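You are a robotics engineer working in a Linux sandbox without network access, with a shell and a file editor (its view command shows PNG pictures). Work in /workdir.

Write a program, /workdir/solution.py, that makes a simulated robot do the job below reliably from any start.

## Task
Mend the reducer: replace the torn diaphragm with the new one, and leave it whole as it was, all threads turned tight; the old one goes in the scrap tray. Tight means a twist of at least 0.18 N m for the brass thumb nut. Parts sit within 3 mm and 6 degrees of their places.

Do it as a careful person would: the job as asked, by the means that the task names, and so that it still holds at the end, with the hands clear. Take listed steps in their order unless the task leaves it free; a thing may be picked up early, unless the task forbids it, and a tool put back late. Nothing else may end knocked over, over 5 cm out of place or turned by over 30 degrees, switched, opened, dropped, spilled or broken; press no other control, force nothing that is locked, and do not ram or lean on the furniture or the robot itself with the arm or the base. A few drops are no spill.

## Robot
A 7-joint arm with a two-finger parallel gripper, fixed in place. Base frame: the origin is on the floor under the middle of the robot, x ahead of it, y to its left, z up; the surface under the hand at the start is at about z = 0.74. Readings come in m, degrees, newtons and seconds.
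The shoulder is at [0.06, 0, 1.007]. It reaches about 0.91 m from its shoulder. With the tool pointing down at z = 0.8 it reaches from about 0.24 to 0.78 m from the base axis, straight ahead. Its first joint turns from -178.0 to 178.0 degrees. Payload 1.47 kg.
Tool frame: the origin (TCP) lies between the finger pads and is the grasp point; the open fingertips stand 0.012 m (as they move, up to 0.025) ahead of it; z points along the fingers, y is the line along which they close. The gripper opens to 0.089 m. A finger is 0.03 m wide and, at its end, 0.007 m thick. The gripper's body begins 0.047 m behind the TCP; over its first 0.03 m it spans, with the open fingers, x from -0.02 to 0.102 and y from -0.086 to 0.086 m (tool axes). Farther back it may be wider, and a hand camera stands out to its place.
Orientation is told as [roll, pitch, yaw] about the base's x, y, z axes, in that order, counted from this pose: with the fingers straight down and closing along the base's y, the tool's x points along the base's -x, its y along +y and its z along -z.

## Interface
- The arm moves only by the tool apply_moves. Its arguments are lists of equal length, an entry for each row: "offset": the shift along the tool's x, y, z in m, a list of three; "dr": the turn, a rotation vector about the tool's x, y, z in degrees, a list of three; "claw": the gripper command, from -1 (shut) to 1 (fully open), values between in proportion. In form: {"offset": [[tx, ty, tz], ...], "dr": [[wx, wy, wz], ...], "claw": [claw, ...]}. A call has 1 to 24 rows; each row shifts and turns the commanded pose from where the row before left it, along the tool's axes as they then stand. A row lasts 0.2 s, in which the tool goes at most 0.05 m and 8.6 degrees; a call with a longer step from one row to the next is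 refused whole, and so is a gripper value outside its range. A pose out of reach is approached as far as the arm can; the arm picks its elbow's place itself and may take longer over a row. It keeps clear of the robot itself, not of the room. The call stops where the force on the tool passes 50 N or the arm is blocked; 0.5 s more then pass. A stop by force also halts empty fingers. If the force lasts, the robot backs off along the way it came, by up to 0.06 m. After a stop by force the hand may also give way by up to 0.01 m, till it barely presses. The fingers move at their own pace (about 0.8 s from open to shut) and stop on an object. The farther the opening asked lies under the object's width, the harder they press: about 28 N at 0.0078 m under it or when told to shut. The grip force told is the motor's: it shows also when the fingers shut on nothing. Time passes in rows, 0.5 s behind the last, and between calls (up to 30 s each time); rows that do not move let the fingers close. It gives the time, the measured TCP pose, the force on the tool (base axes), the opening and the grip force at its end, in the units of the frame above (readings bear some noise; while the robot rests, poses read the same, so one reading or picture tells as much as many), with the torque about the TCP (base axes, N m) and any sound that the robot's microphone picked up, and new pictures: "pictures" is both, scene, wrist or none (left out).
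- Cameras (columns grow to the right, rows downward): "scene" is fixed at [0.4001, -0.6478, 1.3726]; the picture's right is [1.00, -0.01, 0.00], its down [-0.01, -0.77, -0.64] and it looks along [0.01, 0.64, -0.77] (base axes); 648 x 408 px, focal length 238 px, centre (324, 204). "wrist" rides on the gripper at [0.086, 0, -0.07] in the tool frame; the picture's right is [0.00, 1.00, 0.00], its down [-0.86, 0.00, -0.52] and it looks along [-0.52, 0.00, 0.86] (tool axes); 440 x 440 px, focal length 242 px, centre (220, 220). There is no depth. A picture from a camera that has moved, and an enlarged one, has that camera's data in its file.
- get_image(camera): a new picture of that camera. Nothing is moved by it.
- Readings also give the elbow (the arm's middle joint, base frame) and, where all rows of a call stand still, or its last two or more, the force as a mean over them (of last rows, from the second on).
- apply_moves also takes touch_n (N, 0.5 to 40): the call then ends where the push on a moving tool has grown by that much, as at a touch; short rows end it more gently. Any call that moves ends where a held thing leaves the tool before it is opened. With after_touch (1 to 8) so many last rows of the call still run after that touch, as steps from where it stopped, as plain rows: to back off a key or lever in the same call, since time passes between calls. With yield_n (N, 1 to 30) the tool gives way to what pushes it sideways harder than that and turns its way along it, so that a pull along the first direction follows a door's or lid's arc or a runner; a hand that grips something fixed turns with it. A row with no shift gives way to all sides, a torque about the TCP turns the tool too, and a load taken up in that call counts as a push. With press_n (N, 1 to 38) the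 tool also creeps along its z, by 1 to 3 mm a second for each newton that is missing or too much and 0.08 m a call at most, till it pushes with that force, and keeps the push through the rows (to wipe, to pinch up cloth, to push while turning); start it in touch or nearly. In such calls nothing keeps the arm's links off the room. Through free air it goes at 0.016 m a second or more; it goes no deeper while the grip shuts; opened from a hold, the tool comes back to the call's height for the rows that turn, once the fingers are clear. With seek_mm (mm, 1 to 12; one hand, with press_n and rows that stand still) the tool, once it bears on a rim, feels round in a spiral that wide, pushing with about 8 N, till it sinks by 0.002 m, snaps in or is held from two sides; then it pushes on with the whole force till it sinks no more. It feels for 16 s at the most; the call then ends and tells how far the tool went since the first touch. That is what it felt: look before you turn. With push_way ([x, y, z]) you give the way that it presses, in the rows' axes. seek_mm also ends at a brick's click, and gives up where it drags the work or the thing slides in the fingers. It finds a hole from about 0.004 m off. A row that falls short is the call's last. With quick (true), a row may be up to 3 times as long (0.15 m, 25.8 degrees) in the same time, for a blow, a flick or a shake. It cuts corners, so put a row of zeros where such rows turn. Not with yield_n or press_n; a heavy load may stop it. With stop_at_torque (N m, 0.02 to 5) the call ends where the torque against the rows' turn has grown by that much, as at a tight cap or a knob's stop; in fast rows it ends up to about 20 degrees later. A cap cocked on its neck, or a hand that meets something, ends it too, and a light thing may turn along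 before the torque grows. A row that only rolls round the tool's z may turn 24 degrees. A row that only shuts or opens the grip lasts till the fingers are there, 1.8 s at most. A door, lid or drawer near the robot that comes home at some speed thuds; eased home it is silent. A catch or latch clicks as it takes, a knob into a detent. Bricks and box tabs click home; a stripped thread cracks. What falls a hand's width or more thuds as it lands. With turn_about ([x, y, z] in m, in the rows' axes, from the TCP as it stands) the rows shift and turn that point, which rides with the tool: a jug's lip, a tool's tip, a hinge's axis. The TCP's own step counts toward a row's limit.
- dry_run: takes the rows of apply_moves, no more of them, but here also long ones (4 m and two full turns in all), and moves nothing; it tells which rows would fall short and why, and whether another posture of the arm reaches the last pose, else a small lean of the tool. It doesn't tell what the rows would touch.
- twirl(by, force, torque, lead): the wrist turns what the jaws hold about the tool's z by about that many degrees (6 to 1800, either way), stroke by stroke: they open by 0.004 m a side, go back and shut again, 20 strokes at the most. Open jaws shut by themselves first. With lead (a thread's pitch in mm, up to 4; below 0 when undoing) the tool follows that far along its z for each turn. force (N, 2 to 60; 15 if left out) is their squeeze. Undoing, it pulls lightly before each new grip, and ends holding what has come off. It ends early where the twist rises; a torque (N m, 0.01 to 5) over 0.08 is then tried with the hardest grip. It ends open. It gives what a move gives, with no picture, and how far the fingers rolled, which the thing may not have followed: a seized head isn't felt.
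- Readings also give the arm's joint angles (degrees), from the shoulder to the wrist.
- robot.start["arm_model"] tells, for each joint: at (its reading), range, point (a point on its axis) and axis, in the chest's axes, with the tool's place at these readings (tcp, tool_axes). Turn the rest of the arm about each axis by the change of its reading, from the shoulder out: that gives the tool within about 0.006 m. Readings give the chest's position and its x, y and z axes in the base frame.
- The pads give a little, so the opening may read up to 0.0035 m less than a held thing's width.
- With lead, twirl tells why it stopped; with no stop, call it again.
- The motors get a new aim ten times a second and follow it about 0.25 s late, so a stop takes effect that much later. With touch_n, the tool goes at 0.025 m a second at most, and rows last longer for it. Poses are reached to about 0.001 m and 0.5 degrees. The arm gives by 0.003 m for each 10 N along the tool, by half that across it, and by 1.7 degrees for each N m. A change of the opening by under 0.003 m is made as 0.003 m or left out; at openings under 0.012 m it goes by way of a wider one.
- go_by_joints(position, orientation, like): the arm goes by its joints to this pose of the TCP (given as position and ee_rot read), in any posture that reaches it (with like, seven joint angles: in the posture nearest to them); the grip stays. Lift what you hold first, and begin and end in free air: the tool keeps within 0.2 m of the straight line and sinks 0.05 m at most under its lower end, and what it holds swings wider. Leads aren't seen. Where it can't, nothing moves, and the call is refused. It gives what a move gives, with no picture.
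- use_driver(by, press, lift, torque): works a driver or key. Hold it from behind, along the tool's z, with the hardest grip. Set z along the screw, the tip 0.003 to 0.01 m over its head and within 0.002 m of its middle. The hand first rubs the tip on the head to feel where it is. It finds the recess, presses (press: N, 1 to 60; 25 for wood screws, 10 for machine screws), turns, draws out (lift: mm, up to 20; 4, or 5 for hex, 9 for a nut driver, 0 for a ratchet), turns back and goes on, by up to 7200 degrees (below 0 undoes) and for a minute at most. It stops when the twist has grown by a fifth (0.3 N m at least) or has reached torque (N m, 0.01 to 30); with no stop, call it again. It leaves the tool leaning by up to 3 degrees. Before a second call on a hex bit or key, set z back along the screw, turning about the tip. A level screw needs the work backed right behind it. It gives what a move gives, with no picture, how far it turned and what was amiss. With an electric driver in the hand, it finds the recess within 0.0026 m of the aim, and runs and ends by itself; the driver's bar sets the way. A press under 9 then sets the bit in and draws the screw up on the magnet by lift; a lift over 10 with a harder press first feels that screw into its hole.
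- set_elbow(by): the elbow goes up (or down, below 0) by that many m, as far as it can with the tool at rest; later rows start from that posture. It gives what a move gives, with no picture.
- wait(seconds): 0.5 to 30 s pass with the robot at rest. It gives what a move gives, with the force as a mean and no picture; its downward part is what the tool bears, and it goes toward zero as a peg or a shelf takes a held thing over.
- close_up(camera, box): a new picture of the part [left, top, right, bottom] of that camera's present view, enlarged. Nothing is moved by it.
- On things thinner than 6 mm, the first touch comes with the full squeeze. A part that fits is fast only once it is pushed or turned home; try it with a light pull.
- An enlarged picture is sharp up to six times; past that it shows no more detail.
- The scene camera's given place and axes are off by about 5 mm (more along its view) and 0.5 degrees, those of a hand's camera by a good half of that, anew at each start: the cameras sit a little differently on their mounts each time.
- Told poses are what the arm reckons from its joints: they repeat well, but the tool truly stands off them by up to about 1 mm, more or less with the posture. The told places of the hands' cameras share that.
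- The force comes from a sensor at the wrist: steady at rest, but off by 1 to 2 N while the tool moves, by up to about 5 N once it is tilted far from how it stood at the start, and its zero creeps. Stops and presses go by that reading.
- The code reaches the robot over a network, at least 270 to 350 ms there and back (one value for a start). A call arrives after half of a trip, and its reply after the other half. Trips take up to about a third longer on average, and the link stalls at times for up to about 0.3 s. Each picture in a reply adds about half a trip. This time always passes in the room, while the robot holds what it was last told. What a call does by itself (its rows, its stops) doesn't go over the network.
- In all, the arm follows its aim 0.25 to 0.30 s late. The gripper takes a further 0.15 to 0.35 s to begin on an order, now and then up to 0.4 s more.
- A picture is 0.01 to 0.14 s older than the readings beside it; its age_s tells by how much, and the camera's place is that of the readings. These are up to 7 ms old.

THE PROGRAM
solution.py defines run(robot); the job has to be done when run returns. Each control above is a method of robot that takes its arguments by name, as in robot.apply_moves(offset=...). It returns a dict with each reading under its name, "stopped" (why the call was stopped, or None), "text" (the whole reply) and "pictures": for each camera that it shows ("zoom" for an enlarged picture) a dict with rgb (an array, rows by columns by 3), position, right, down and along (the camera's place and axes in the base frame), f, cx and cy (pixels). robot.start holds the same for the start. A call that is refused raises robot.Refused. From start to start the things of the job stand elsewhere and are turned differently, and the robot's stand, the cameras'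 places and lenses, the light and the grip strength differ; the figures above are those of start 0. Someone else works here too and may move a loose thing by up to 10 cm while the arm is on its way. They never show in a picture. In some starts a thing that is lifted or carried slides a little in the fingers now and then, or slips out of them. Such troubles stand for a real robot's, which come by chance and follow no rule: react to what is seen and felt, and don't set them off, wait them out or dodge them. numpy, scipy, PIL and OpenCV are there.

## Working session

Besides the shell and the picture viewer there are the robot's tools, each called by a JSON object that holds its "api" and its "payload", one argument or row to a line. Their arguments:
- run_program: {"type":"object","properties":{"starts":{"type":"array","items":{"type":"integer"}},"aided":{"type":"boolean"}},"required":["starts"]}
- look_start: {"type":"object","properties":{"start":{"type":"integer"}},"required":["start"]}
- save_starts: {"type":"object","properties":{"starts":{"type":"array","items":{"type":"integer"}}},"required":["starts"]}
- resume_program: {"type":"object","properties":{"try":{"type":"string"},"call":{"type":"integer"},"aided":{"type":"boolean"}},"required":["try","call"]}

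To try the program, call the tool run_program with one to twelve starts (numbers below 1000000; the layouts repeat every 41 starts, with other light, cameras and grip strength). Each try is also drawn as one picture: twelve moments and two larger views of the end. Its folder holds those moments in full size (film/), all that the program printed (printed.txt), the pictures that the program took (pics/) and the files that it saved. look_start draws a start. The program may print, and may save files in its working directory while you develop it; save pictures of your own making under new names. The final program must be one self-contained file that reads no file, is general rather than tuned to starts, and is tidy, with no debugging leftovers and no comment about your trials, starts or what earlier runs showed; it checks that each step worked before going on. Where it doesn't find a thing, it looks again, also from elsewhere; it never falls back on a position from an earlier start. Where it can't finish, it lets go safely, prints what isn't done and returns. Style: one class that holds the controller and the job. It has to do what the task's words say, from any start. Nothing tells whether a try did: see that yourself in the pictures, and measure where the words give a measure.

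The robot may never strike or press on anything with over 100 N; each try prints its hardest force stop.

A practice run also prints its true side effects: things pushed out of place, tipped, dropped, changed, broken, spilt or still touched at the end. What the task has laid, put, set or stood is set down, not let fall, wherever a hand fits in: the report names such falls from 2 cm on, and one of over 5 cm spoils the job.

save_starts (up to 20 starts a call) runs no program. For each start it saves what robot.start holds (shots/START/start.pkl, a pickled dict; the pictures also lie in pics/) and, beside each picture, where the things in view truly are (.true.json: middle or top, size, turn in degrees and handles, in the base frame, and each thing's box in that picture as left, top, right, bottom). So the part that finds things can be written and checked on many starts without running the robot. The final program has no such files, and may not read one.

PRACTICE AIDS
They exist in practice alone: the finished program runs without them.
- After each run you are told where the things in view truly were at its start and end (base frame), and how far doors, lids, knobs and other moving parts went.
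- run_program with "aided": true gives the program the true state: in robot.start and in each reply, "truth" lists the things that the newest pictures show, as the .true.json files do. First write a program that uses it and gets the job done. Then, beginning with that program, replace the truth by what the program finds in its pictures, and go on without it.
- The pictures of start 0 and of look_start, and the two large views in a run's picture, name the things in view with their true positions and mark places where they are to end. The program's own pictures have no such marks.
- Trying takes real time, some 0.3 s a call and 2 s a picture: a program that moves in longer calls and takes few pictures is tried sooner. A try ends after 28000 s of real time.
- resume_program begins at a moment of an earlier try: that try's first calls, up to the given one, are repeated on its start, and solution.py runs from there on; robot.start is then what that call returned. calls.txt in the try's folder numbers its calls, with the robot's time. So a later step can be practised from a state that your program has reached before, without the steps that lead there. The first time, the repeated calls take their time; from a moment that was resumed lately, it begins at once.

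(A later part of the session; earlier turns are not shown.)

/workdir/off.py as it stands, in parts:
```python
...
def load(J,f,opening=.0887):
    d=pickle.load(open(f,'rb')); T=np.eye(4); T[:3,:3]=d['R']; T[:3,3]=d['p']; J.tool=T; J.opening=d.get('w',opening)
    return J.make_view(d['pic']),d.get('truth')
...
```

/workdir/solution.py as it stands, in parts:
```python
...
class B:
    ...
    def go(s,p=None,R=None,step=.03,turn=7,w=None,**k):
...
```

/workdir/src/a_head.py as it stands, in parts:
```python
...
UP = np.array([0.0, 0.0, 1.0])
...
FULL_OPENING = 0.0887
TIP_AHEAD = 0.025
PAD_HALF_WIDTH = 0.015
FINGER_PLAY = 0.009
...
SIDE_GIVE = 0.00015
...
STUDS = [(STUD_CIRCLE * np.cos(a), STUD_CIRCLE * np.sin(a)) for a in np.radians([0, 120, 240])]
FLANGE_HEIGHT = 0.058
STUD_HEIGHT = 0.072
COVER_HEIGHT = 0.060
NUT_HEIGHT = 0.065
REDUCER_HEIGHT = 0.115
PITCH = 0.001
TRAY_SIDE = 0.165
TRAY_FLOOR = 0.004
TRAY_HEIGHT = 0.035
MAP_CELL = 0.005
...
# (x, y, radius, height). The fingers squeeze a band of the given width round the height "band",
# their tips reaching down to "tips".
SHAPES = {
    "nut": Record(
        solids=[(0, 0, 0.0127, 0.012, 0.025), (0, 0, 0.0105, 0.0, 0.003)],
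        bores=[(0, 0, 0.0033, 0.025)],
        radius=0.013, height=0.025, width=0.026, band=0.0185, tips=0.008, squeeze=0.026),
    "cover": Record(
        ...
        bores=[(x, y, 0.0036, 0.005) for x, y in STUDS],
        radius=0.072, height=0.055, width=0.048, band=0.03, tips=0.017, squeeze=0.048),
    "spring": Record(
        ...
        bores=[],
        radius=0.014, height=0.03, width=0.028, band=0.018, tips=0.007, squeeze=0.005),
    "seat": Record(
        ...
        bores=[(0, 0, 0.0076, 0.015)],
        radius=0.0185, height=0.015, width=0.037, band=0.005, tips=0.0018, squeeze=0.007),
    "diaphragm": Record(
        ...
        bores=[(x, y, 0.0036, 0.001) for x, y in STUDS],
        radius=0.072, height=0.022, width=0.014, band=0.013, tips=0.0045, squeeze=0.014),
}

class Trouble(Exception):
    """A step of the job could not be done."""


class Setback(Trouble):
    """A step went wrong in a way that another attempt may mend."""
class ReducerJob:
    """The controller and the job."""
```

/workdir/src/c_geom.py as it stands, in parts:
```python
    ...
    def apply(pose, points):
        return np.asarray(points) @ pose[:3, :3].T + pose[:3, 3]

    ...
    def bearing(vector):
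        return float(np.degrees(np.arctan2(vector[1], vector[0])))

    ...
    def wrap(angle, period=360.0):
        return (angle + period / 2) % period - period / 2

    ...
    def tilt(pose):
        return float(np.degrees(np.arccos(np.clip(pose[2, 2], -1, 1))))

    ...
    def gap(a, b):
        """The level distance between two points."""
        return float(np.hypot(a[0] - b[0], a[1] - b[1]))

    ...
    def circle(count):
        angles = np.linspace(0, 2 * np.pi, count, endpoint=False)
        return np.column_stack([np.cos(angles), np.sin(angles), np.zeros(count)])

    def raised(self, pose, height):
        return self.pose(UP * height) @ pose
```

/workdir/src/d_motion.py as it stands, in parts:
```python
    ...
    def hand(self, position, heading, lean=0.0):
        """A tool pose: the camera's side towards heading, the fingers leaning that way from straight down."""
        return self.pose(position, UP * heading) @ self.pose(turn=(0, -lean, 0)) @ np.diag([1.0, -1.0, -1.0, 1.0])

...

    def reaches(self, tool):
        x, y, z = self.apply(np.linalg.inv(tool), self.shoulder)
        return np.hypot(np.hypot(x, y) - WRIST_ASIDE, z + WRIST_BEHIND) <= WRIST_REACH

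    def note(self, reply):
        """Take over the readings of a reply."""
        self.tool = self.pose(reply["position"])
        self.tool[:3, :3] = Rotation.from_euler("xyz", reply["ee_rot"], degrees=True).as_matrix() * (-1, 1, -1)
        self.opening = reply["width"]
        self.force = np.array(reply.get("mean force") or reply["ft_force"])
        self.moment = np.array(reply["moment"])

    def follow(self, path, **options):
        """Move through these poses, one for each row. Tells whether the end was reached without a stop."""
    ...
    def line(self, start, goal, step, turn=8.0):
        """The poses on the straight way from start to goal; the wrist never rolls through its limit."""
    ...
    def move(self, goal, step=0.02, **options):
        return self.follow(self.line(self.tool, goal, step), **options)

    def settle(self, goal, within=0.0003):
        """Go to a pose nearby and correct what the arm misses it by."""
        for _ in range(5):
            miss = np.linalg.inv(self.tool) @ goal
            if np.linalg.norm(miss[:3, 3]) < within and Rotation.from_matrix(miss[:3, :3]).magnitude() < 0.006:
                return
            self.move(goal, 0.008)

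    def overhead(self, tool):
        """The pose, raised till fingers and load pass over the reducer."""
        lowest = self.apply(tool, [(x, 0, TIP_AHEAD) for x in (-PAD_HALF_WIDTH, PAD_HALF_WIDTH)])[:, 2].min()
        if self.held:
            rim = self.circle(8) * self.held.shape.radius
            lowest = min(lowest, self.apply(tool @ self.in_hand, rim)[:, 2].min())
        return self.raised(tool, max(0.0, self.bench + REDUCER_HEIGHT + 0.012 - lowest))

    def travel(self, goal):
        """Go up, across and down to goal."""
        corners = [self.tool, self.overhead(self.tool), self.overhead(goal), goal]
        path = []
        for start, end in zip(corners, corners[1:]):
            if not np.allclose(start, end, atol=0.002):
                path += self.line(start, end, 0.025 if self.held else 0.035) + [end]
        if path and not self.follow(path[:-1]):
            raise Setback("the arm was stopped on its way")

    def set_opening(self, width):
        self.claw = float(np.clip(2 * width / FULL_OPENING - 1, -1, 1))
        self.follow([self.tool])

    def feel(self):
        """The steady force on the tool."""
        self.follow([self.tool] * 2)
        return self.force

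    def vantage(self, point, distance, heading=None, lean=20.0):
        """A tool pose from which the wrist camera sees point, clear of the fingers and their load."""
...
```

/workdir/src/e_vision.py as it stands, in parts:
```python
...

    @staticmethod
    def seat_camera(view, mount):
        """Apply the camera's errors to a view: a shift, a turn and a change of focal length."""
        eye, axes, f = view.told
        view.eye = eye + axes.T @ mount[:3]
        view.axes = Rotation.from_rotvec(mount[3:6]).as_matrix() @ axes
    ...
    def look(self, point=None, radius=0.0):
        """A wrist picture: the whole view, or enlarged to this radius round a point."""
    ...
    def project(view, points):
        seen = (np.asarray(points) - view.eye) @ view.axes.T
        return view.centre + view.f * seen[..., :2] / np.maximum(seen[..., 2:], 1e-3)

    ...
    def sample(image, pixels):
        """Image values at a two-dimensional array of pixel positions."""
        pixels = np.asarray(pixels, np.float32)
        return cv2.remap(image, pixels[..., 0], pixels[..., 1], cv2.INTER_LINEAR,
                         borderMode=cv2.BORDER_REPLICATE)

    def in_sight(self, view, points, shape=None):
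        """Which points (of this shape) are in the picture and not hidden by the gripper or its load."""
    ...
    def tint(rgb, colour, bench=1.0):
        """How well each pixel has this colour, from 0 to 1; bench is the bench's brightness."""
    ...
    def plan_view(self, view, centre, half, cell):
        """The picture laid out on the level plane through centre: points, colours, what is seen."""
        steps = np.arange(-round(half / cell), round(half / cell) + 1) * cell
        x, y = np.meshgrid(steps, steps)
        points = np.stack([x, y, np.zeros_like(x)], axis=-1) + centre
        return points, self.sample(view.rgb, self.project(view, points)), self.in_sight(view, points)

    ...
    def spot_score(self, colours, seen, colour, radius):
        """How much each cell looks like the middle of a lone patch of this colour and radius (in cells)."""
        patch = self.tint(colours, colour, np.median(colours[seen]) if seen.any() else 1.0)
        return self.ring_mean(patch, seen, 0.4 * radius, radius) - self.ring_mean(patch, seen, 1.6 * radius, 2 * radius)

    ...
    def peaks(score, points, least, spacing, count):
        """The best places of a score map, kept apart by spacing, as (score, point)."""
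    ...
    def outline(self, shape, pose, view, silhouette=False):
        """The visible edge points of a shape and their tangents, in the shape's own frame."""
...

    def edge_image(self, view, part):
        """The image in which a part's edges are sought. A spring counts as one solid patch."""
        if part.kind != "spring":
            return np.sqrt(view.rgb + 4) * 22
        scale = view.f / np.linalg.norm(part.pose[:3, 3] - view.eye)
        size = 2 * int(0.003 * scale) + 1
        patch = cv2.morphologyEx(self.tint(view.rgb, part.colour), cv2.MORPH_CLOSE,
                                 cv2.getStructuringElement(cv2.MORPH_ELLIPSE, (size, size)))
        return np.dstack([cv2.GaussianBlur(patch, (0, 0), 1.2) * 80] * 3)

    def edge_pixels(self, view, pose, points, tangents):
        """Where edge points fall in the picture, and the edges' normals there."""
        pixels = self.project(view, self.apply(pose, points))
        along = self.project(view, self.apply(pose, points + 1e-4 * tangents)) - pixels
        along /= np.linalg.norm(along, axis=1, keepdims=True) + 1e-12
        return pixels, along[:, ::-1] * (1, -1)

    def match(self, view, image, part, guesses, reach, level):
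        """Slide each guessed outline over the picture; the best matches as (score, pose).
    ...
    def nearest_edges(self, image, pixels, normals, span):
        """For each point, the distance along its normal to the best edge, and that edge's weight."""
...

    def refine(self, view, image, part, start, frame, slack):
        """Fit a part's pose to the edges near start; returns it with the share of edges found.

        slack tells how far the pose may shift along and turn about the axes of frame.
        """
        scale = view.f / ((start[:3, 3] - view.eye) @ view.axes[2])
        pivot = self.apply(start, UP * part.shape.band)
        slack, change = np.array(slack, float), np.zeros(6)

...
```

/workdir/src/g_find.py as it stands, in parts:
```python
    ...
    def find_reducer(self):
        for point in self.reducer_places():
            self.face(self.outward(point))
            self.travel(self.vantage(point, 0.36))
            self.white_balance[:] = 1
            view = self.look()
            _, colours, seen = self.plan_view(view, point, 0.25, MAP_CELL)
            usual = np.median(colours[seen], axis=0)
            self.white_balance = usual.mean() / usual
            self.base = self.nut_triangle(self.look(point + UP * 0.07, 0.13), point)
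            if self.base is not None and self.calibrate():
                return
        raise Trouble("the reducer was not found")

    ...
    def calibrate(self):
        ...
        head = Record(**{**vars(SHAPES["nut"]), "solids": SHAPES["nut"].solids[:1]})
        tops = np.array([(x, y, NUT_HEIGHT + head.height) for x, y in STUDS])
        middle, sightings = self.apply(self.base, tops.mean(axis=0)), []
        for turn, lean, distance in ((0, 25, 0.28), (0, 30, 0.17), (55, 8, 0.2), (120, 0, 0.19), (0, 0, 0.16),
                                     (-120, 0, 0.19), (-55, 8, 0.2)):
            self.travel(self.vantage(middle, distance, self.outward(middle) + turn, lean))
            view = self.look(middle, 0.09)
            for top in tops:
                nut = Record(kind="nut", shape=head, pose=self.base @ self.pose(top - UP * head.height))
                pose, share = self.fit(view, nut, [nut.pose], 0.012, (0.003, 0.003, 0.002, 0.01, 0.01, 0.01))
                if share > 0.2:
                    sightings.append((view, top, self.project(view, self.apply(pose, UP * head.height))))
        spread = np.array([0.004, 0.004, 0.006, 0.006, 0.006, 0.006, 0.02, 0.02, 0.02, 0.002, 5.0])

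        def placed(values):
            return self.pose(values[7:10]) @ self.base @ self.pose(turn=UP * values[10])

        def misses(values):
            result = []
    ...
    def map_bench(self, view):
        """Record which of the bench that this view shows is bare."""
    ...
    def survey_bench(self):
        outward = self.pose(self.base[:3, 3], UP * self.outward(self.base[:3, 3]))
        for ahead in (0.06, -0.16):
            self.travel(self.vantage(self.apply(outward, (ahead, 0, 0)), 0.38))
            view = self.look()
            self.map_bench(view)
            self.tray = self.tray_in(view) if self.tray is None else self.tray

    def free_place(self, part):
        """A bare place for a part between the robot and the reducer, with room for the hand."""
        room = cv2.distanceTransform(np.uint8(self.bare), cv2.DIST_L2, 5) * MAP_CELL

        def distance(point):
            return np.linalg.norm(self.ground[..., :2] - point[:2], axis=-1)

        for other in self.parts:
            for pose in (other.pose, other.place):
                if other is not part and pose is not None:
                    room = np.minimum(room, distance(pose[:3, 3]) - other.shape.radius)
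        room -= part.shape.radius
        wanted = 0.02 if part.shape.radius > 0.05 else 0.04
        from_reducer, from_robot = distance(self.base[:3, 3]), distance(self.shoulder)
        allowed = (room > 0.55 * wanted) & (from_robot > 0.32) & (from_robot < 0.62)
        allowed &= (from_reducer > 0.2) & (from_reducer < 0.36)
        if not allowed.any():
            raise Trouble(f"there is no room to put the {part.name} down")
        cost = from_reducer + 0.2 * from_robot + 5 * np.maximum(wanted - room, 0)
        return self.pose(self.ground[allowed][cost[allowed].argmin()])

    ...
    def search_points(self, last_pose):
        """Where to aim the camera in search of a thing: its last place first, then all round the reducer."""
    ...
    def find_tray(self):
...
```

View /workdir/pics/a.png

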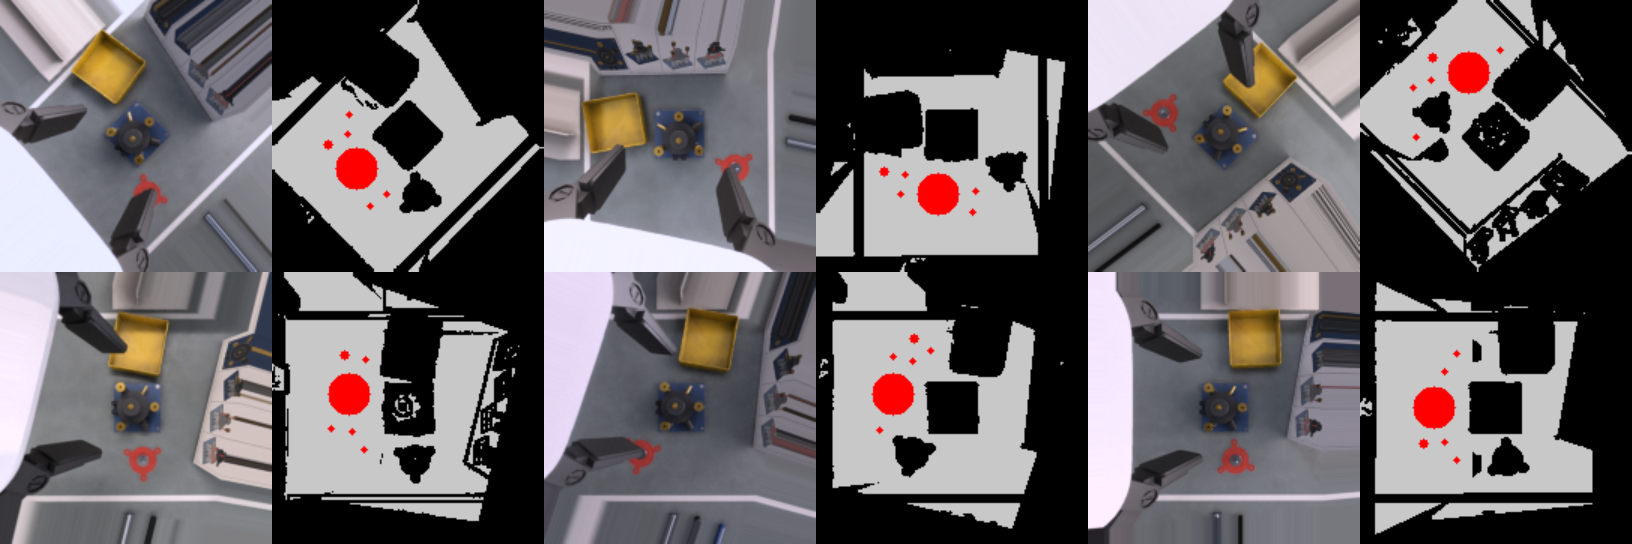

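```bash
cd /workdir && python3 - <<'E'
p='src/e_vision.py'; s=open(p).read()
a=s.index('    def refine(')
s=s[:a]+'''    def refine(self, views, images, part, start, frame, slack):
        """Fit a part's pose to the edges near start; returns it with the least share of edges found.

        slack tells how far the pose may shift along and turn about the axes of frame. The part's
        apparent size may give a little too, since blur and glare shift its edges.
        """
        pivot = self.apply(start, UP * part.shape.band)
        slack, change = np.append(slack, 0.0002 / part.shape.radius), np.zeros(7)

        def moved(by, sized=True):
            by = by * slack
            size = np.diag([1 + sized * by[6]] * 3 + [1])
            return self.pose(pivot + frame @ by[:3], frame @ by[3:6]) @ size @ self.pose(-pivot) @ start

        for span in (0.0016, 0.0012, 0.0009, 0.0007, 0.0006, 0.0006):
            pose, terms = moved(change), []
            for view, image in zip(views, images):
                scale = view.f / ((pivot - view.eye) @ view.axes[2])
                points, tangents = self.outline(part.shape, pose, view, part.kind == "spring")
                if len(points) < 25:
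                    return start, 0.0
                pixels, normals = self.edge_pixels(view, pose, points, tangents)
                distance, weight = self.nearest_edges(image, pixels, normals, max(1.5, span * scale))
                nudged = [self.project(view, self.apply(moved(change + 0.01 * unit), points)) for unit in np.eye(7)]
                terms.append((distance / scale, weight, np.sum((nudged - pixels) * normals, axis=2).T / 0.01 / scale))
            distance, weight, slopes = (np.concatenate(column) for column in zip(*terms))
            step = np.zeros(7)
            for _ in range(4):
                trust = slopes.T * weight / (1 + ((distance - slopes @ step) / (0.4 * span)) ** 2) / 0.0008 ** 2
                step = np.linalg.solve(trust @ slopes + np.eye(7), trust @ distance - change)
            change += step
        shares = [np.mean(weight * (abs(distance - slopes @ step) < 0.0004)) for distance, weight, slopes in terms]
        return moved(change, sized=False), float(min(shares))

    def fit(self, views, part, guesses, reach, slack, frame=None):
        """The pose near one of the guesses that suits the views best, and its share of edges."""
        images = [self.edge_image(view, part, guesses[0]) for view in views]
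        starts = self.match(views[-1], images[-1], part, guesses, reach, level=frame is None)[:3]
        fits = [self.refine(views, images, part, start, np.eye(3) if frame is None else frame, slack)
                for _, start in starts]
        return max(fits, key=lambda entry: entry[1], default=(guesses[0], 0.0))
'''
s=s.replace("def edge_image(self, view, part):","def edge_image(self, view, part, pose):").replace("np.linalg.norm(part.pose[:3, 3] - view.eye)","np.linalg.norm(pose[:3, 3] - view.eye)")
open(p,'w').write(s)
p='src/g_find.py'; s=open(p).read()
s=s.replace('''                nut = Record(kind="nut", shape=head, pose=self.base @ self.pose(top - UP * head.height))
                pose, share = self.fit(view, nut, [nut.pose], 0.012, (0.003, 0.003, 0.002, 0.01, 0.01, 0.01))
''','''                guess = self.base @ self.pose(top - UP * head.height)
                pose, share = self.fit([view], Record(kind="nut", shape=head), [guess], 0.012, STANDING)
''').replace("(from_reducer < 0.36)","(from_reducer < 0.345 - part.shape.radius)")
open(p,'w').write(s)
p='src/a_head.py'; s=open(p).read()
s=s.replace(", squeeze=0.026",", period=0").replace(", squeeze=0.048",", period=120").replace(", squeeze=0.005",", period=0").replace(", squeeze=0.007",", period=0").replace(", squeeze=0.014",", period=120").replace("0.0033, 0.025","0.0031, 0.025")
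s=s.replace('''their tips reaching down to "tips".''','''their tips reaching down to "tips". A part looks the same when turned by its period (0: round).''')
s=s.replace('''

class Trouble''','''
# How far a fitted pose may stray from its guess: three shifts and three turns.
STANDING = (0.003, 0.003, 0.002, 0.01, 0.01, 4)
LOOSE = (0.003, 0.003, 0.003, 4, 4, 4)
PINCHED = (0.0015, 0.001, 0.0005, 0.5, 3, 3)

# Shifts to try in turn where a part does not go onto its pin.
FEELERS = [np.zeros(3)] + [0.0009 * np.array([x, y, 0]) for x, y in
                           ((1, 0), (-1, 0), (0, 1), (0, -1), (2, 0), (-2, 0), (1, 1.5), (-1, -1.5), (-1, 1.5), (1, -1.5))]


class Trouble''',1)
s=s.replace("PITCH = 0.001\n","PITCH = 0.001\nSNUG_TORQUE = 0.12\nTIGHT_TORQUES = (0.27, 0.24, 0.21)\n")
open(p,'w').write(s)
E
cat > src/i_parts.py <<'E'

    # ---------------------------------------------------------------- finding parts

    def add_part(self, name, kind, colour, home, at_home=True):
        part = Record(name=name, kind=kind, shape=SHAPES[kind], colour=colour, home=self.base @ self.pose(home),
                      place=None)
        part.pose = part.home if at_home else None
        self.parts.append(part)
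        return part

    def middle(self, part, pose=None):
        return self.apply(part.pose if pose is None else pose, UP * part.shape.height / 2)

    def has_colour(self, view, part, pose):
        _, _, radius, _, top = part.shape.solids[0]
        points = self.apply(pose, 0.9 * radius * self.circle(36) + UP * top)[None]
        colours = self.sample(view.rgb, self.project(view, points))[self.in_sight(view, points, part.shape)]
        return len(colours) > 0 and self.tint(colours, part.colour, self.brightness).mean() > 0.2

    def measure(self, part, lean=0.0):
        """Locate a part near its last pose, from above and aslant. Leaves the open hand over it."""
        shape = part.shape
        self.travel(self.vantage(self.middle(part), 0.2), FULL_OPENING)
        views = [self.look(self.middle(part), shape.radius + 0.03)]
        turns = sorted(range(-60, 60, 5), key=abs) if shape.period else [0]
        guesses = [self.raised(self.upright(part.pose, turn), rise) for turn in turns for rise in (0, 0.01)]
        pose, share = self.fit(views, part, guesses, 0.015, STANDING)
        if share < 0.15 or not self.has_colour(views[0], part, pose):
            return None
        part.pose = self.slid(pose, views[0].eye, part.pose[2, 3] - pose[2, 3])
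        grasp = self.choose_grasp(part, lean)
        self.travel(self.raised(grasp, shape.height - shape.tips + 0.015), shape.width + FINGER_PLAY)
        views.append(self.look(self.middle(part), shape.radius + 0.02))
        guesses = [self.slid(part.pose, views[0].eye, rise) for rise in np.arange(-0.012, 0.016, 0.0015)]
        pose, share = self.fit(views, part, guesses, 0.001, LOOSE)
        if self.tilt(pose) < (1.5 if shape.period else 5):
            pose, share = self.fit(views, part, [self.upright(pose)], 0, STANDING)
        if share < 0.2:
            return None
        part.pose = pose
        return self.grasp_pose(part, pose, self.heading(grasp), self.lean(grasp))

    def candidates(self, view, part):
        """Poses on the bench where the view shows something of the part's colour and size."""
        _, _, radius, _, top = part.shape.solids[0]
        cell = 0.002
        points, colours, seen = self.plan_view(view, self.base[:3, 3] + UP * top, 0.42, cell)
        score = self.spot_score(colours, seen, part.colour, radius / cell)
        found = [point - UP * top for _, point in self.peaks(score, points, 0.15, 2 * radius, 10)]
        others = [other.pose[:3, 3] for other in self.parts if other is not part and other.pose is not None]
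        found = [point for point in found if all(self.gap(point, other) > 0.02 for other in others)]
        last = self.base if part.pose is None else self.upright(part.pose)
        found.sort(key=lambda point: self.gap(point, last[:3, 3]))
        return [self.pose(point - last[:3, 3]) @ last for point in found]

    def locate(self, part, lean=0.0):
        """Find a part wherever it is. Returns the pose to grip it in, with the open hand over it."""
        last = part.pose
        if last is not None and (grasp := self.measure(part, lean)) is not None:
            return grasp
        for point in self.search_points(last):
            self.travel(self.vantage(point, 0.33), FULL_OPENING)
            view = self.look()
            self.map_bench(view)
            part.pose = last
            for part.pose in self.candidates(view, part)[:4]:
                if (grasp := self.measure(part, lean)) is not None:
                    return grasp
        part.pose = last
        raise Setback(f"the {part.name} was not found")

    def is_home(self, part):
        miss = part.pose[:3, 3] - part.home[:3, 3]
        return np.hypot(*miss[:2]) < 0.0022 and abs(miss[2]) < 0.0022 and self.tilt(part.pose) < 3
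E
cat > src/k_handle.py <<'E'

    # ---------------------------------------------------------------- handling parts

    def grasp_pose(self, part, pose, heading, lean):
        """The tool pose that has the pads on the band of a part in this pose."""
        shape, angle = part.shape, np.radians(lean)
        height = shape.tips + PAD_HALF_WIDTH * abs(np.sin(angle)) + TIP_AHEAD * np.cos(angle)
        back = (height - shape.band) / np.cos(angle)
        return self.hand(self.apply(pose, UP * shape.band), heading, lean) @ self.pose((0, 0, -back))

    def choose_grasp(self, part, lean):
        """A grasp within reach that leans at least this much."""
        for more in range(0, 36, 2):
            grasp = self.grasp_pose(part, part.pose, self.outward(part.pose[:3, 3]), lean + more)
            if self.reaches(self.raised(self.overhead(grasp), 0.01)):
                return grasp
        raise Setback(f"the {part.name} is out of reach")

    def tool_for(self, target):
        """The tool pose that brings the held part to target, turned as suits the wrist best."""
        tool = target @ np.linalg.inv(self.in_hand)
        turn, period = self.outward(target[:3, 3]) - self.heading(tool), self.held.shape.period
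        if period:
            turn = period * round(turn / period)
        return target @ self.pose(turn=UP * turn) @ np.linalg.inv(self.in_hand)

    def grip(self, part):
        self.set_opening(0)
        if not -0.004 < self.opening - part.shape.width < 0.002:
            self.set_opening(max(self.opening, part.shape.width) + FINGER_PLAY)
            raise Setback(f"the fingers missed the {part.name}")
        self.held, self.in_hand = part, np.linalg.inv(self.tool) @ part.pose
        self.in_hand[1, 3] -= self.apply(self.in_hand, UP * part.shape.band)[1]

    def release(self, play=FINGER_PLAY):
        part, self.held = self.held, None
        part.pose = self.tool @ self.in_hand
        self.set_opening(part.shape.width + play)

    def ease(self, rest):
        """Give way to what pushes the hand sideways, rest being the force without it."""
        push = (self.force - rest) * (1, 1, 0)
        if np.linalg.norm(push) < 1.5:
            return False
        self.follow([self.pose(push * SIDE_GIVE * 1.2) @ self.tool] * 3)
        return True

    def reach_down(self, part, grasp):
        """Lower the open fingers round a part, giving up if they meet anything."""
        self.settle(self.raised(grasp, self.tool[2, 3] - grasp[2, 3]), 0.0006)
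        if not self.move(grasp, 0.004, touch_n=4):
            if self.tool[2, 3] > grasp[2, 3] + 0.002:
                raise Setback(f"something is in the way of the {part.name}")
            grasp = self.raised(self.tool, 0.0015)
        self.settle(grasp, 0.0005)

    def pick(self, part, grasp):
        """Grip a part from where locate left the hand, and lift it off whatever it sits on."""
        self.reach_down(part, grasp)
        rest = self.force
        self.grip(part)
        if self.gap(part.pose[:3, 3], self.base[:3, 3]) < 0.01:
            self.ease(rest)
            if part.kind == "cover":
                self.peel_off(rest)
        if not self.move(self.raised(self.tool, part.shape.height + 0.005), 0.005, touch_n=15):
            raise Setback(f"the {part.name} is stuck")

    def peel_off(self, rest):
        """Raise the cover by degrees, so that a diaphragm clinging to it has time to sink back."""
        for _ in range(2):
            self.move(self.raised(self.tool, 0.004), 0.001)
            self.ease(rest)
            self.note(self.robot.wait(seconds=7))

    def check_grip(self):
        """See how the part sits in the fingers; it may have slid."""
        part, expected = self.held, self.tool @ self.in_hand
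        view = self.look(self.middle(part, expected), part.shape.radius + 0.018)
        pose, share = self.fit([view], part, [expected], 0.004, PINCHED, self.tool[:3, :3])
        if share > 0.2:
            self.in_hand = np.linalg.inv(self.tool) @ pose

    def lower(self, height, stage=0.005):
        """Lower the held part till it bears, at about this height. Returns how far above that it stopped."""
        rest = self.feel()
        for _ in range(20):
            left = (self.tool @ self.in_hand)[2, 3] - height
            if not self.ease(rest):
                if self.force[2] - rest[2] > 1.5 or left < -0.004:
                    break
                self.move(self.raised(self.tool, -np.clip(left + 0.001, 0.001, stage)), 0.001, touch_n=3)
        return (self.tool @ self.in_hand)[2, 3] - height

    def set_down(self, target):
        """Stand the held part at target and let go."""
        self.travel(self.overhead(self.tool_for(target)))
        self.check_grip()
        clear = self.move(self.tool_for(self.raised(target, 0.006)), 0.005, touch_n=5)
        if not clear or self.lower(target[2, 3], 0.008) > 0.005:
            raise Setback(f"something is in the way under the {self.held.name}")
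        self.release()

    def park(self):
        """Put the held part on a bare place of the bench."""
        part = self.held
        for _ in range(3):
            place = self.free_place(part)
            if self.gap(place[:3, 3], self.tool[:3, 3]) < 0.03:
                break
            self.travel(self.vantage(place[:3, 3], 0.22, lean=0))
            self.map_bench(self.look())
        part.place = self.pose(place[:3, 3], UP * self.bearing(part.pose[:3, 0]))
        self.set_down(part.place)

    def insert(self, lead):
        """Slide the held part down to its home over pins that begin lead above it."""
        part = self.held
        self.travel(self.overhead(self.tool_for(part.home)))
        self.check_grip()
        self.move(self.tool_for(self.raised(part.home, lead + 0.005)), 0.01)
        for shift in FEELERS:
            self.check_grip()
            self.settle(self.tool_for(part.home @ self.pose(shift + UP * (lead + 0.003))))
            left = self.lower(part.home[2, 3])
            if left < 0.002:
                self.release()
                return
            self.move(self.raised(self.tool, max(lead - left, 0) + 0.004), 0.003)
        raise Setback(f"the {part.name} does not go into its place")
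E
cat > src/n_nuts.py <<'E'

    # ---------------------------------------------------------------- the threads

    def stroke_room(self, nut):
        """How far the hand must lean to reach a nut's stud, and how far it can then turn to either side."""
        top, outward = self.raised(nut.home, 0.06), self.outward(nut.home[:3, 3])
        if self.reaches(self.grasp_pose(nut, top, outward, 0)):
            return 0, 135
        for lean in range(4, 30):
            poses = [(top, 0), (nut.home, -60), (nut.home, 60)]
            if all(self.reaches(self.grasp_pose(nut, pose, outward + turn, lean)) for pose, turn in poses):
                return lean, 60
        raise Trouble(f"the stud of the {nut.name} is out of reach")

    def swing(self, centre, angle, rise=0.0, pace=22.5, **options):
        """Turn the hand about the upright through centre, anticlockwise from above, rising as it goes."""
        if self.tilt(self.tool) > 179 and self.gap(centre, self.tool[:3, 3]) < 0.001:
            count = int(np.ceil(abs(angle) / pace))
            path = [self.tool @ self.pose(-UP * rise * share, -UP * angle * share)
                    for share in np.arange(1, count + 1) / count]
        else:
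            count = int(np.ceil(abs(angle) / min(pace, 8.0)))
            path = [self.pose(centre + UP * rise * share, UP * angle * share) @ self.pose(-centre) @ self.tool
                    for share in np.arange(1, count + 1) / count]
        return self.follow(path, **options)

    def turn_nut(self, angle, extra_rise=0.0, **options):
        """Turn the held nut along its thread. Tells whether it went all the way."""
        centre = (self.tool @ self.in_hand)[:3, 3]
        return self.swing(centre, angle, PITCH * angle / 360 + extra_rise, **options)

    def regrip(self, nut, rise, turn, lean):
        """Grip a nut on its stud anew, the hand turned this far from outward. Returns the force without it."""
        if self.held:
            self.release(0.0065)
        nut.pose = self.raised(nut.home, rise)
        heading = self.outward(nut.home[:3, 3]) + turn
        if abs(heading - self.heading(self.tool)) > 2:
            self.swing(nut.home[:3, 3] if lean else self.tool[:3, 3], heading - self.heading(self.tool))
        self.settle(self.grasp_pose(nut, nut.pose, heading, lean), 0.0006)
        rest = self.force
        self.grip(nut)
        return rest

    def straddle(self, nut, rise, lean):
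        """Bring the open fingers down round a nut on its stud."""
        grasp = self.grasp_pose(nut, self.raised(nut.home, rise), self.outward(nut.home[:3, 3]), lean)
        self.travel(self.raised(grasp, 0.025), nut.shape.width + 0.0065)
        self.reach_down(nut, grasp)

    def comes_off(self):
        """Pull lightly on the held nut; tells whether it came."""
        return self.move(self.raised(self.tool, 0.005), 0.001, touch_n=4)

    def unscrew(self, nut):
        """Turn a nut off its stud, stroke by stroke, and keep it in the hand."""
        lean, half = self.stroke_room(nut)
        rise = max(0.0, nut.pose[2, 3] - nut.home[2, 3])
        self.straddle(nut, rise, lean)
        while rise < 0.012:
            rest = self.regrip(nut, min(rise, 0.007), -half, lean)
            self.turn_nut(2 * half, 0.0015)
            rise += PITCH * half / 180
            if rest[2] - self.force[2] < 2.2 and self.comes_off():
                return
        self.release()
        raise Trouble(f"the {nut.name} does not come off")

    def start_thread(self, nut):
        """Set the held nut on its stud and turn it till a light pull shows that the thread has caught."""
        _, half = self.stroke_room(nut)
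        rise = STUD_HEIGHT - NUT_HEIGHT
        self.travel(self.overhead(self.tool_for(nut.home)))
        self.check_grip()
        for shift in FEELERS:
            above = nut.home @ self.pose(shift + UP * (rise + 0.004))
            self.move(self.tool_for(above), 0.01)
            self.check_grip()
            self.swing((self.tool @ self.in_hand)[:3, 3], half)
            self.settle(above @ self.pose(turn=UP * half) @ np.linalg.inv(above) @ self.tool_for(above))
            self.lower(nut.home[2, 3] + rise - 0.0015)
            self.turn_nut(-2 * half, -0.0003, pace=12, stop_at_torque=SNUG_TORQUE)
            if not self.comes_off():
                return
        raise Setback(f"the thread of the {nut.name} does not catch")

    def run_down(self, nut, rise):
        """Turn a nut down its stud till it is snug."""
        lean, half = self.stroke_room(nut)
        while rise > -0.004:
            self.regrip(nut, max(rise, 0.0), half, lean)
            if not self.turn_nut(-2 * half, pace=22.5 if rise > 0.002 else 11.5, stop_at_torque=SNUG_TORQUE):
                self.release(0.0065)
                return
            rise -= PITCH * half / 180
        self.release(0.0065)
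        raise Setback(f"the {nut.name} turns without getting tight")

    def tighten(self, nut):
        """Turn a snug nut on slowly till the wrist feels the full torque."""
        lean, _ = self.stroke_room(nut)
        self.straddle(nut, 0.0, lean)
        for torque in TIGHT_TORQUES:
            self.regrip(nut, 0.0, 30, lean)
            tight = not self.turn_nut(-60, pace=2.5, stop_at_torque=torque)
            self.release(0.0065)
            if tight:
                return
        raise Setback(f"the {nut.name} does not get tight")
E
cat > src/t_job.py <<'E'

    # ---------------------------------------------------------------- the job

    def on_stud(self, nut):
        return self.gap(nut.pose[:3, 3], nut.home[:3, 3]) < 0.002 and self.tilt(nut.pose) < 5

    def remove_nut(self, nut):
        self.locate(nut, self.stroke_room(nut)[0])
        if self.on_stud(nut):
            self.unscrew(nut)
            self.park()
        self.remove(nut)

    def remove(self, part):
        """Take a part off the reducer, until it is seen standing on the bench."""
        for _ in range(3):
            grasp = self.locate(part)
            if self.gap(part.pose[:3, 3], self.base[:3, 3]) > 0.15:
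                return
            self.pick(part, grasp)
            self.park()
        raise Trouble(f"the {part.name} does not stay on the bench")

    def scrap(self, part):
        """Lay a part in the scrap tray, until it is seen lying there."""
        self.find_tray()
        for _ in range(3):
            lean = self.lean(self.choose_grasp(Record(name=part.name, shape=part.shape, pose=self.tray), 0))
            grasp = self.locate(part, lean)
            if self.gap(part.pose[:3, 3], self.tray[:3, 3]) < 0.045 and part.pose[2, 3] < self.tray[2, 3] + 0.006:
                return
            self.pick(part, grasp)
            self.find_tray()
            carried = self.tool @ self.in_hand
            target = self.upright(carried, self.outward(self.tray[:3, 3]) - self.heading(self.tool))
            target[:3, 3] = self.tray[:3, 3]
            rims = np.concatenate([(x, y, 0) + radius * self.circle(24) for x, y, radius, _, _ in part.shape.solids])
            in_tray = self.apply(np.linalg.inv(self.tray) @ target, rims)
            target[:3, 3] = self.apply(self.tray, -(in_tray.min(axis=0) + in_tray.max(axis=0)) / 2)
            self.set_down(target)
        raise Trouble(f"the {part.name} does not lie in the tray")

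    def refit(self, part, lead, under=None):
        """Put a part in its place, centred on the part under it, until it is seen sitting there."""
        if under:
            part.home = self.pose(np.append(under.pose[:2, 3] - part.home[:2, 3], 0)) @ part.home
        for _ in range(4):
            grasp = self.locate(part)
            if self.is_home(part):
                return
            self.pick(part, grasp)
            self.insert(lead)
        raise Trouble(f"the {part.name} does not sit in its place")

    def refit_nut(self, nut):
        lean, _ = self.stroke_room(nut)
        for _ in range(4):
            grasp = self.locate(nut, lean)
            if self.is_home(nut):
                return
            if self.on_stud(nut):
                self.unscrew(nut)
            else:
                self.pick(nut, grasp)
            self.start_thread(nut)
            self.run_down(nut, 0.005)
        raise Trouble(f"the {nut.name} does not go down its stud")

    def steps(self):
        """The job as a list of (what is to be done, method, arguments)."""
        nuts = [self.add_part(f"{which} thumb nut", "nut", "brass", (x, y, NUT_HEIGHT))
                for which, (x, y) in zip(("far", "left", "right"), STUDS)]
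        cover = self.add_part("cover", "cover", "black", UP * COVER_HEIGHT)
        spring = self.add_part("spring", "spring", "brass", UP * (FLANGE_HEIGHT + 0.012))
        seat = self.add_part("spring seat", "seat", "white", UP * (FLANGE_HEIGHT + 0.003))
        old = self.add_part("torn diaphragm", "diaphragm", "brown", UP * FLANGE_HEIGHT)
        new = self.add_part("new diaphragm", "diaphragm", "red", UP * FLANGE_HEIGHT, at_home=False)
        cover.place = self.free_place(cover)
        return ([("take off", self.remove_nut, (nut,)) for nut in nuts]
                + [("take off", self.remove, (part,)) for part in (cover, spring, seat)]
                + [("scrap", self.scrap, (old,))]
                + [("fit", self.refit, arguments) for arguments in
                   ((new, 0.014), (seat, 0.019, new), (spring, 0.01, seat), (cover, 0.04))]
                + [("screw on", self.refit_nut, (nut,)) for nut in nuts]
                + [("tighten", self.tighten, (nut,)) for nut in nuts])

    def attempt(self, method, arguments, tries=5):
        """Do a step. After a setback, put down what the hand holds and begin the step again."""
        for left in reversed(range(tries)):
            try:
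                if self.held:
                    self.park()
                return method(*arguments)
            except Setback as setback:
                if not left:
                    raise
                print(f"Trying again: {setback}.")

    def withdraw(self):
        """Leave the hand empty and clear of everything."""
        try:
            if self.held:
                self.park()
        except Trouble:
            if self.held:
                self.lower(self.bench, 0.02)
                self.release()
        self.travel(self.vantage(self.base[:3, 3], 0.34))

    def run(self):
        steps = None
        try:
            self.find_reducer()
            self.survey_bench()
            steps = self.steps()
            while steps:
                self.attempt(*steps[0][1:])
                del steps[0]
            print("The diaphragm is replaced and the reducer is whole and tight.")
        except (Trouble, self.robot.Refused) as trouble:
            undone = [f"{verb} the {arguments[0].name}" for verb, _, arguments in steps or []]
            print(f"Stopped: {trouble}. Not done: {', '.join(undone) or 'the whole job'}.")
        if self.base is not None:
            self.withdraw()
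E
cat > src/z_main.py <<'E'


def run(robot):
    ReducerJob(robot).run()
E
python3 - <<'E'
p='/workdir/src/c_geom.py'; s=open(p).read()
s+='''
    def upright(self, pose, turn=0.0):
        """The pose without its tilt, turned about the vertical."""
        return self.pose(pose[:3, 3], UP * (self.bearing(pose[:3, 0]) + turn))

    def slid(self, pose, eye, rise):
        """The pose raised along its line of sight."""
        ray = eye - pose[:3, 3]
        return self.pose(ray * rise / ray[2]) @ pose
'''
open(p,'w').write(s)
p='/workdir/src/d_motion.py'; s=open(p).read()
s=s.replace('''    def reaches(self''','''    @staticmethod
    def lean(tool):
        return float(np.degrees(np.arcsin(tool[2, 0])))

    def reaches(self''')
s=s.replace('''    def travel(self, goal):
        """Go up, across and down to goal."""
        corners = [self.tool, self.overhead(self.tool), self.overhead(goal), goal]
        path = []
        for start, end in zip(corners, corners[1:]):
            if not np.allclose(start, end, atol=0.002):
                path += self.line(start, end, 0.025 if self.held else 0.035) + [end]
        if path and not self.follow(path[:-1]):
            raise Setback("the arm was stopped on its way")

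    def set_opening(self, width):
        self.claw = float(np.clip(2 * width / FULL_OPENING - 1, -1, 1))
''','''    def travel(self, goal, opening=None):
        """Go up, across and down to goal; once they are up, empty fingers take this opening."""
        top, across = self.overhead(self.tool), self.overhead(goal)
        free = top[2, 3] < self.tool[2, 3] + 0.003 or self.move(top, 0.015)
        if opening is not None:
            self.claw = self.claw_for(opening)
        if not (free and self.move(across, 0.03) and (across[2, 3] == goal[2, 3] or self.move(goal, 0.015))):
            raise Setback("the arm was stopped on its way")

    @staticmethod
    def claw_for(opening):
        return float(np.clip(2 * opening / FULL_OPENING - 1, -1, 1))

    def set_opening(self, opening):
        self.claw = self.claw_for(opening)
''')
open(p,'w').write(s)
p='/workdir/src/g_find.py'; s=open(p).read()
s=s.replace("self.white_balance = usual.mean() / usual\n","self.white_balance, self.brightness = usual.mean() / usual, usual.mean()\n")
open(p,'w').write(s)
E
cat > dev.py <<'E'


import pickle, sys, time, traceback
TN={'nut':'brass thumb nut','cover':'reducer cover','spring':'reducer spring','seat':'spring seat'}
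class Spy:
    def __init__(s,robot,log): s.r=robot; s.log=log; s.start=robot.start; s.Refused=robot.Refused; s.n=0; s.truth=None; s.t=0
    def __getattr__(s,name):
        def call(**k):
            o=getattr(s.r,name)(**k); s.n+=1
            if o.get('truth') is not None: s.truth=o['truth']
            if 'position' in o:
                s.t=o['t']; f=sys._getframe(1); st=[]
                while f and len(st)<2:
                    if f.f_code.co_name not in('follow','move','set_opening'): st.append(f.f_code.co_name)
                    f=f.f_back
                ex={a:b for a,b in o.items() if not a.startswith(('joints allow','stopped in')) and a not in('mean force','t','position','ee_rot','ft_force','moment','width','grip_force','joint angles','stopped','text','pictures','truth','elbow','chest position','chest axes','arm_model')}
                s.log('  M%d t%.0f %s p%s r%s F%s Mz%.2f w%.4f g%.0f %s %s'%(s.n,o['t'],'<'.join(st),o['position'],o['ee_rot'],o['ft_force'],o['moment'][2],o['width'],o['grip_force'],'STOP '+o['stopped'][:60] if o['stopped'] else '','EXTRA '+str(ex)[:200] if ex else ''))
            return o
        return call
def r1(v,k=1000): return np.round(np.array(v,float)*k,1).tolist()
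class Dev(ReducerJob):
    def __init__(s,robot):
        s.f=open('log.txt','w',buffering=1); s.k=0
        super().__init__(Spy(robot,s.log))
    def log(s,*a): print(*a,file=s.f)
    def true(s,part,pose):
        name=TN.get(part.kind) or ('diaphragm' if part.colour=='red' else 'torn diaphragm')
        ts=[t for t in s.robot.truth or [] if t['name']==name]
        if not ts: return ''
        best=None
        for t in ts:
            for k in (0,120,240):
                c=s.apply(pose@s.pose(turn=UP*k),[.0128 if part.shape.period else 0,0,part.shape.height/2]); d=c-t['centre']
                if best is None or np.linalg.norm(d)<np.linalg.norm(best[0]): best=(d,t,k)
        d,t,k=best
        return 'ERR %s'%r1(s.pose(turn=-UP*s.heading(s.tool))[:3,:3]@d)+(' yaw %.1f'%s.wrap(s.bearing(pose[:3,0])+k-t['yaw']-90) if part.shape.period else '')+' ttilt %s z%s'%(t['tilt'],t['foot_top_z'])
    def fit(s,views,part,guesses,reach,slack,frame=None):
        t0=time.process_time(); pose,share=super().fit(views,part,guesses,reach,slack,frame); s.k+=1
        who=sys._getframe(1).f_code.co_name
        txt='F%d %s %s sh %.2f p%s tilt %.1f %s cpu%.1f'%(s.k,who,part.kind,share,r1(pose[:3,3]),s.tilt(pose),s.true(part,pose),time.process_time()-t0)
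        if frame is not None and s.held:
            a=np.linalg.inv(s.tool)@pose; b=UP*part.shape.band
            txt+=' band %s d %s rot %s'%(r1(s.apply(a,b)),r1(s.apply(a,b)-s.apply(s.in_hand,b)),r1(Rotation.from_matrix(a[:3,:3]@s.in_hand[:3,:3].T).as_rotvec(degrees=True),1))
        s.log(txt)
        if who!='calibrate' or s.k%3==0:
            vs=[{**vars(v),'rgb':cv2.imencode('.png',np.clip(v.rgb*.8+.5,0,255).astype(np.uint8))[1],'load':v.load and (vars(v.load[0]),v.load[1])} for v in views]
            pickle.dump(dict(views=vs,kind=part.kind,colour=getattr(part,'colour','brass'),guesses=guesses,reach=reach,slack=slack,frame=frame,pose=pose,share=share,truth=s.robot.truth,who=who,in_hand=s.in_hand,brightness=s.brightness,base=s.base),open('F%03d.pkl'%s.k,'wb'))
        return pose,share
    def has_colour(s,view,part,pose):
        r=super().has_colour(view,part,pose)
        if not r: s.log('NOCOLOUR',part.name)
        return r
    def calibrate(s):
        r=super().calibrate(); s.log('CAL',r,r1(s.mount[:3]),r1(s.mount[3:6],57.3),r1(s.mount[6],100),'base',r1(s.base[:3,3]),'r %.3f'%s.gap(s.base[:3,3],s.shoulder)); return r
    def attempt(s,method,arguments,**k):
        s.log('STEP',method.__name__,arguments[0].name,'call',s.robot.n,'t',s.robot.t)
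        def m(*a):
            try: return method(*a)
            except Trouble as e: s.log('SETBACK',e,'call',s.robot.n); raise
        return super().attempt(m,arguments,**k)
def run(robot):
    j=Dev(robot)
    try: j.run()
    except Exception: j.log(traceback.format_exc()); print(traceback.format_exc()[-900:])
    j.log('END t',j.robot.t)
E
cat > mk.sh <<'E'
#!/bin/bash
cd /workdir
if [ "$1" = final ]; then cat src/[a-z]_*.py > solution.py; else cat src/[a-y]_*.py dev.py $1 > solution.py; fi
python3 -c "import ast;ast.parse(open('solution.py').read())" && wc -l solution.py
E
chmod +x mk.sh; ./mk.sh
```

```text
1241 solution.py
```

{"api": "run_program", "payload": {
  "starts": [2,3,0],
  "aided": true
}}

```text
start 2: the program ran to its end; ended at 959 s after 600 calls; force stops 0; side effects: none; picture: runs/013_start2/film.png
truly, at the start (base frame, m): diaphragm middle [0.679, 0.167, 0.751], turned -160.0 degrees; reducer cover middle [0.673, 0.0, 0.827], turned -90.0 degrees; brass thumb nut middle [0.72, 0.0, 0.817], turned -90.0 degrees; brass thumb nut middle [0.63, 0.052, 0.817], turned -90.0 degrees; brass thumb nut middle [0.63, -0.052, 0.817], turned -90.0 degrees; torn diaphragm middle [0.673, 0.0, 0.809], turned -90.0 degrees; scrap top [0.692, -0.194, 0.744], turned -94.0 degrees
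truly, at the end (base frame, m): diaphragm middle [0.679, 0.167, 0.751], turned -160.0 degrees; spring seat middle [0.414, -0.12, 0.747], turned -109.0 degrees; reducer spring middle [0.545, 0.19, 0.755], turned -68.0 degrees; reducer cover middle [0.473, 0.004, 0.767], turned -90.0 degrees; brass thumb nut middle [0.496, -0.115, 0.752], turned 120.0 degrees; brass thumb nut middle [0.501, 0.125, 0.752], turned 150.0 degrees; brass thumb nut middle [0.546, -0.164, 0.752], turned 117.0 degrees; torn diaphragm middle [0.673, 0.0, 0.809], turned -90.0 degrees; scrap top [0.692, -0.194, 0.744], turned -94.0 degrees; scrap tray middle [0.692, -0.194, 0.757], turned -94.0 degrees; reducer leaflet middle [0.999, -0.016, 0.873], turned -98.0 degrees; temperature sensor middle [0.64, 0.384, 0.765], turned -90.0 degrees
Trying again: the torn diaphragm is stuck.
Stopped: there is no room to put the torn diaphragm down. Not done: scrap the torn diaphragm, fit the new diaphragm, fit the spring seat, fit the spring, fit the cover, screw on the far thumb nut, screw on the left thumb nut, screw on the right thumb nut, tighten the far thumb nut, tighten the left thumb nut, tighten the right thumb nut.

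start 3: the program ran to its end; ended at 1963 s after 1259 calls; force stops 0; side effects: none; picture: runs/013_start3/film.png
truly, at the start (base frame, m): diaphragm middle [0.741, 0.184, 0.751], turned 56.0 degrees; reducer cover middle [0.723, 0.0, 0.827], turned -90.0 degrees; brass thumb nut middle [0.77, 0.0, 0.817], turned -90.0 degrees; brass thumb nut middle [0.68, 0.052, 0.817], turned -90.0 degrees; brass thumb nut middle [0.68, -0.052, 0.817], turned -90.0 degrees; scrap top [0.811, -0.219, 0.744], turned -92.0 degrees
truly, at the end (base frame, m): diaphragm middle [0.71, -0.001, 0.814], turned 34.0 degrees; spring seat middle [0.505, -0.165, 0.747], turned -105.0 degrees; reducer spring middle [0.61, 0.175, 0.755], turned -79.0 degrees; reducer cover middle [0.522, 0.007, 0.767], turned -90.0 degrees; brass thumb nut middle [0.545, -0.115, 0.752], turned 84.0 degrees; brass thumb nut middle [0.55, 0.125, 0.752], turned 147.0 degrees; brass thumb nut middle [0.595, -0.166, 0.752], turned 118.0 degrees; torn diaphragm middle [0.814, -0.228, 0.755], turned -107.0 degrees; scrap top [0.811, -0.219, 0.744], turned -93.0 degrees; scrap tray middle [0.811, -0.219, 0.757], turned -93.0 degrees; reducer leaflet middle [1.055, -0.088, 0.873], turned -80.0 degrees
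truly, parts that move: brown carton back top flap turns from 90 (shut) to 0 (open) degrees: 0 at the start, 0 to 0 on the way, 0 at the end; brown carton front top flap turns from 90 (shut) to 0 (open) degrees: 0 at the start, 0 to 0 on the way, 0 at the end
Trying again: the new diaphragm does not go into its place.
Stopped: there is no room to put the new diaphragm down. Not done: fit the new diaphragm, fit the spring seat, fit the spring, fit the cover, screw on the far thumb nut, screw on the left thumb nut, screw on the right thumb nut, tighten the far thumb nut, tighten the left thumb nut, tighten the right thumb nut.

start 0: the program ran to its end; ended at 1025 s after 616 calls; force stops 0; side effects: none; picture: runs/013_start0/film.png
truly, at the start (base frame, m): diaphragm middle [0.589, -0.194, 0.751], turned -73.0 degrees; reducer cover middle [0.546, -0.405, 0.827], turned -135.0 degrees; brass thumb nut middle [0.58, -0.438, 0.817], turned -135.0 degrees; brass thumb nut middle [0.553, -0.338, 0.817], turned -135.0 degrees; brass thumb nut middle [0.479, -0.412, 0.817], turned -135.0 degrees; torn diaphragm middle [0.546, -0.405, 0.809], turned -135.0 degrees; scrap top [0.456, -0.61, 0.744], turned -144.0 degrees
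truly, at the end (base frame, m): diaphragm middle [0.589, -0.194, 0.751], turned -73.0 degrees; spring seat middle [0.458, -0.136, 0.747], turned -143.0 degrees; reducer spring middle [0.267, -0.408, 0.755], turned -159.0 degrees; reducer cover middle [0.403, -0.266, 0.767], turned -135.0 degrees; brass thumb nut middle [0.337, -0.367, 0.752], turned 82.0 degrees; brass thumb nut middle [0.345, -0.442, 0.752], turned -14.0 degrees; brass thumb nut middle [0.276, -0.307, 0.752], turned 79.0 degrees; torn diaphragm middle [0.547, -0.406, 0.809], turned -135.0 degrees; scrap top [0.456, -0.61, 0.744], turned -144.0 degrees; scrap tray middle [0.456, -0.61, 0.757], turned -144.0 degrees; reducer leaflet middle [0.761, -0.669, 0.873], turned -123.0 degrees; temperature sensor middle [0.795, -0.11, 0.765], turned -135.0 degrees
Trying again: the left thumb nut slipped out of the fingers.
Trying again: something is in the way under the spring.
Trying again: the spring seat slipped out of the fingers.
Trying again: the torn diaphragm is stuck.
Stopped: there is no room to put the torn diaphragm down. Not done: scrap the torn diaphragm, fit the new diaphragm, fit the spring seat, fit the spring, fit the cover, screw on the far thumb nut, screw on the left thumb nut, screw on the right thumb nut, tighten the far thumb nut, tighten the left thumb nut, tighten the right thumb nut.
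```

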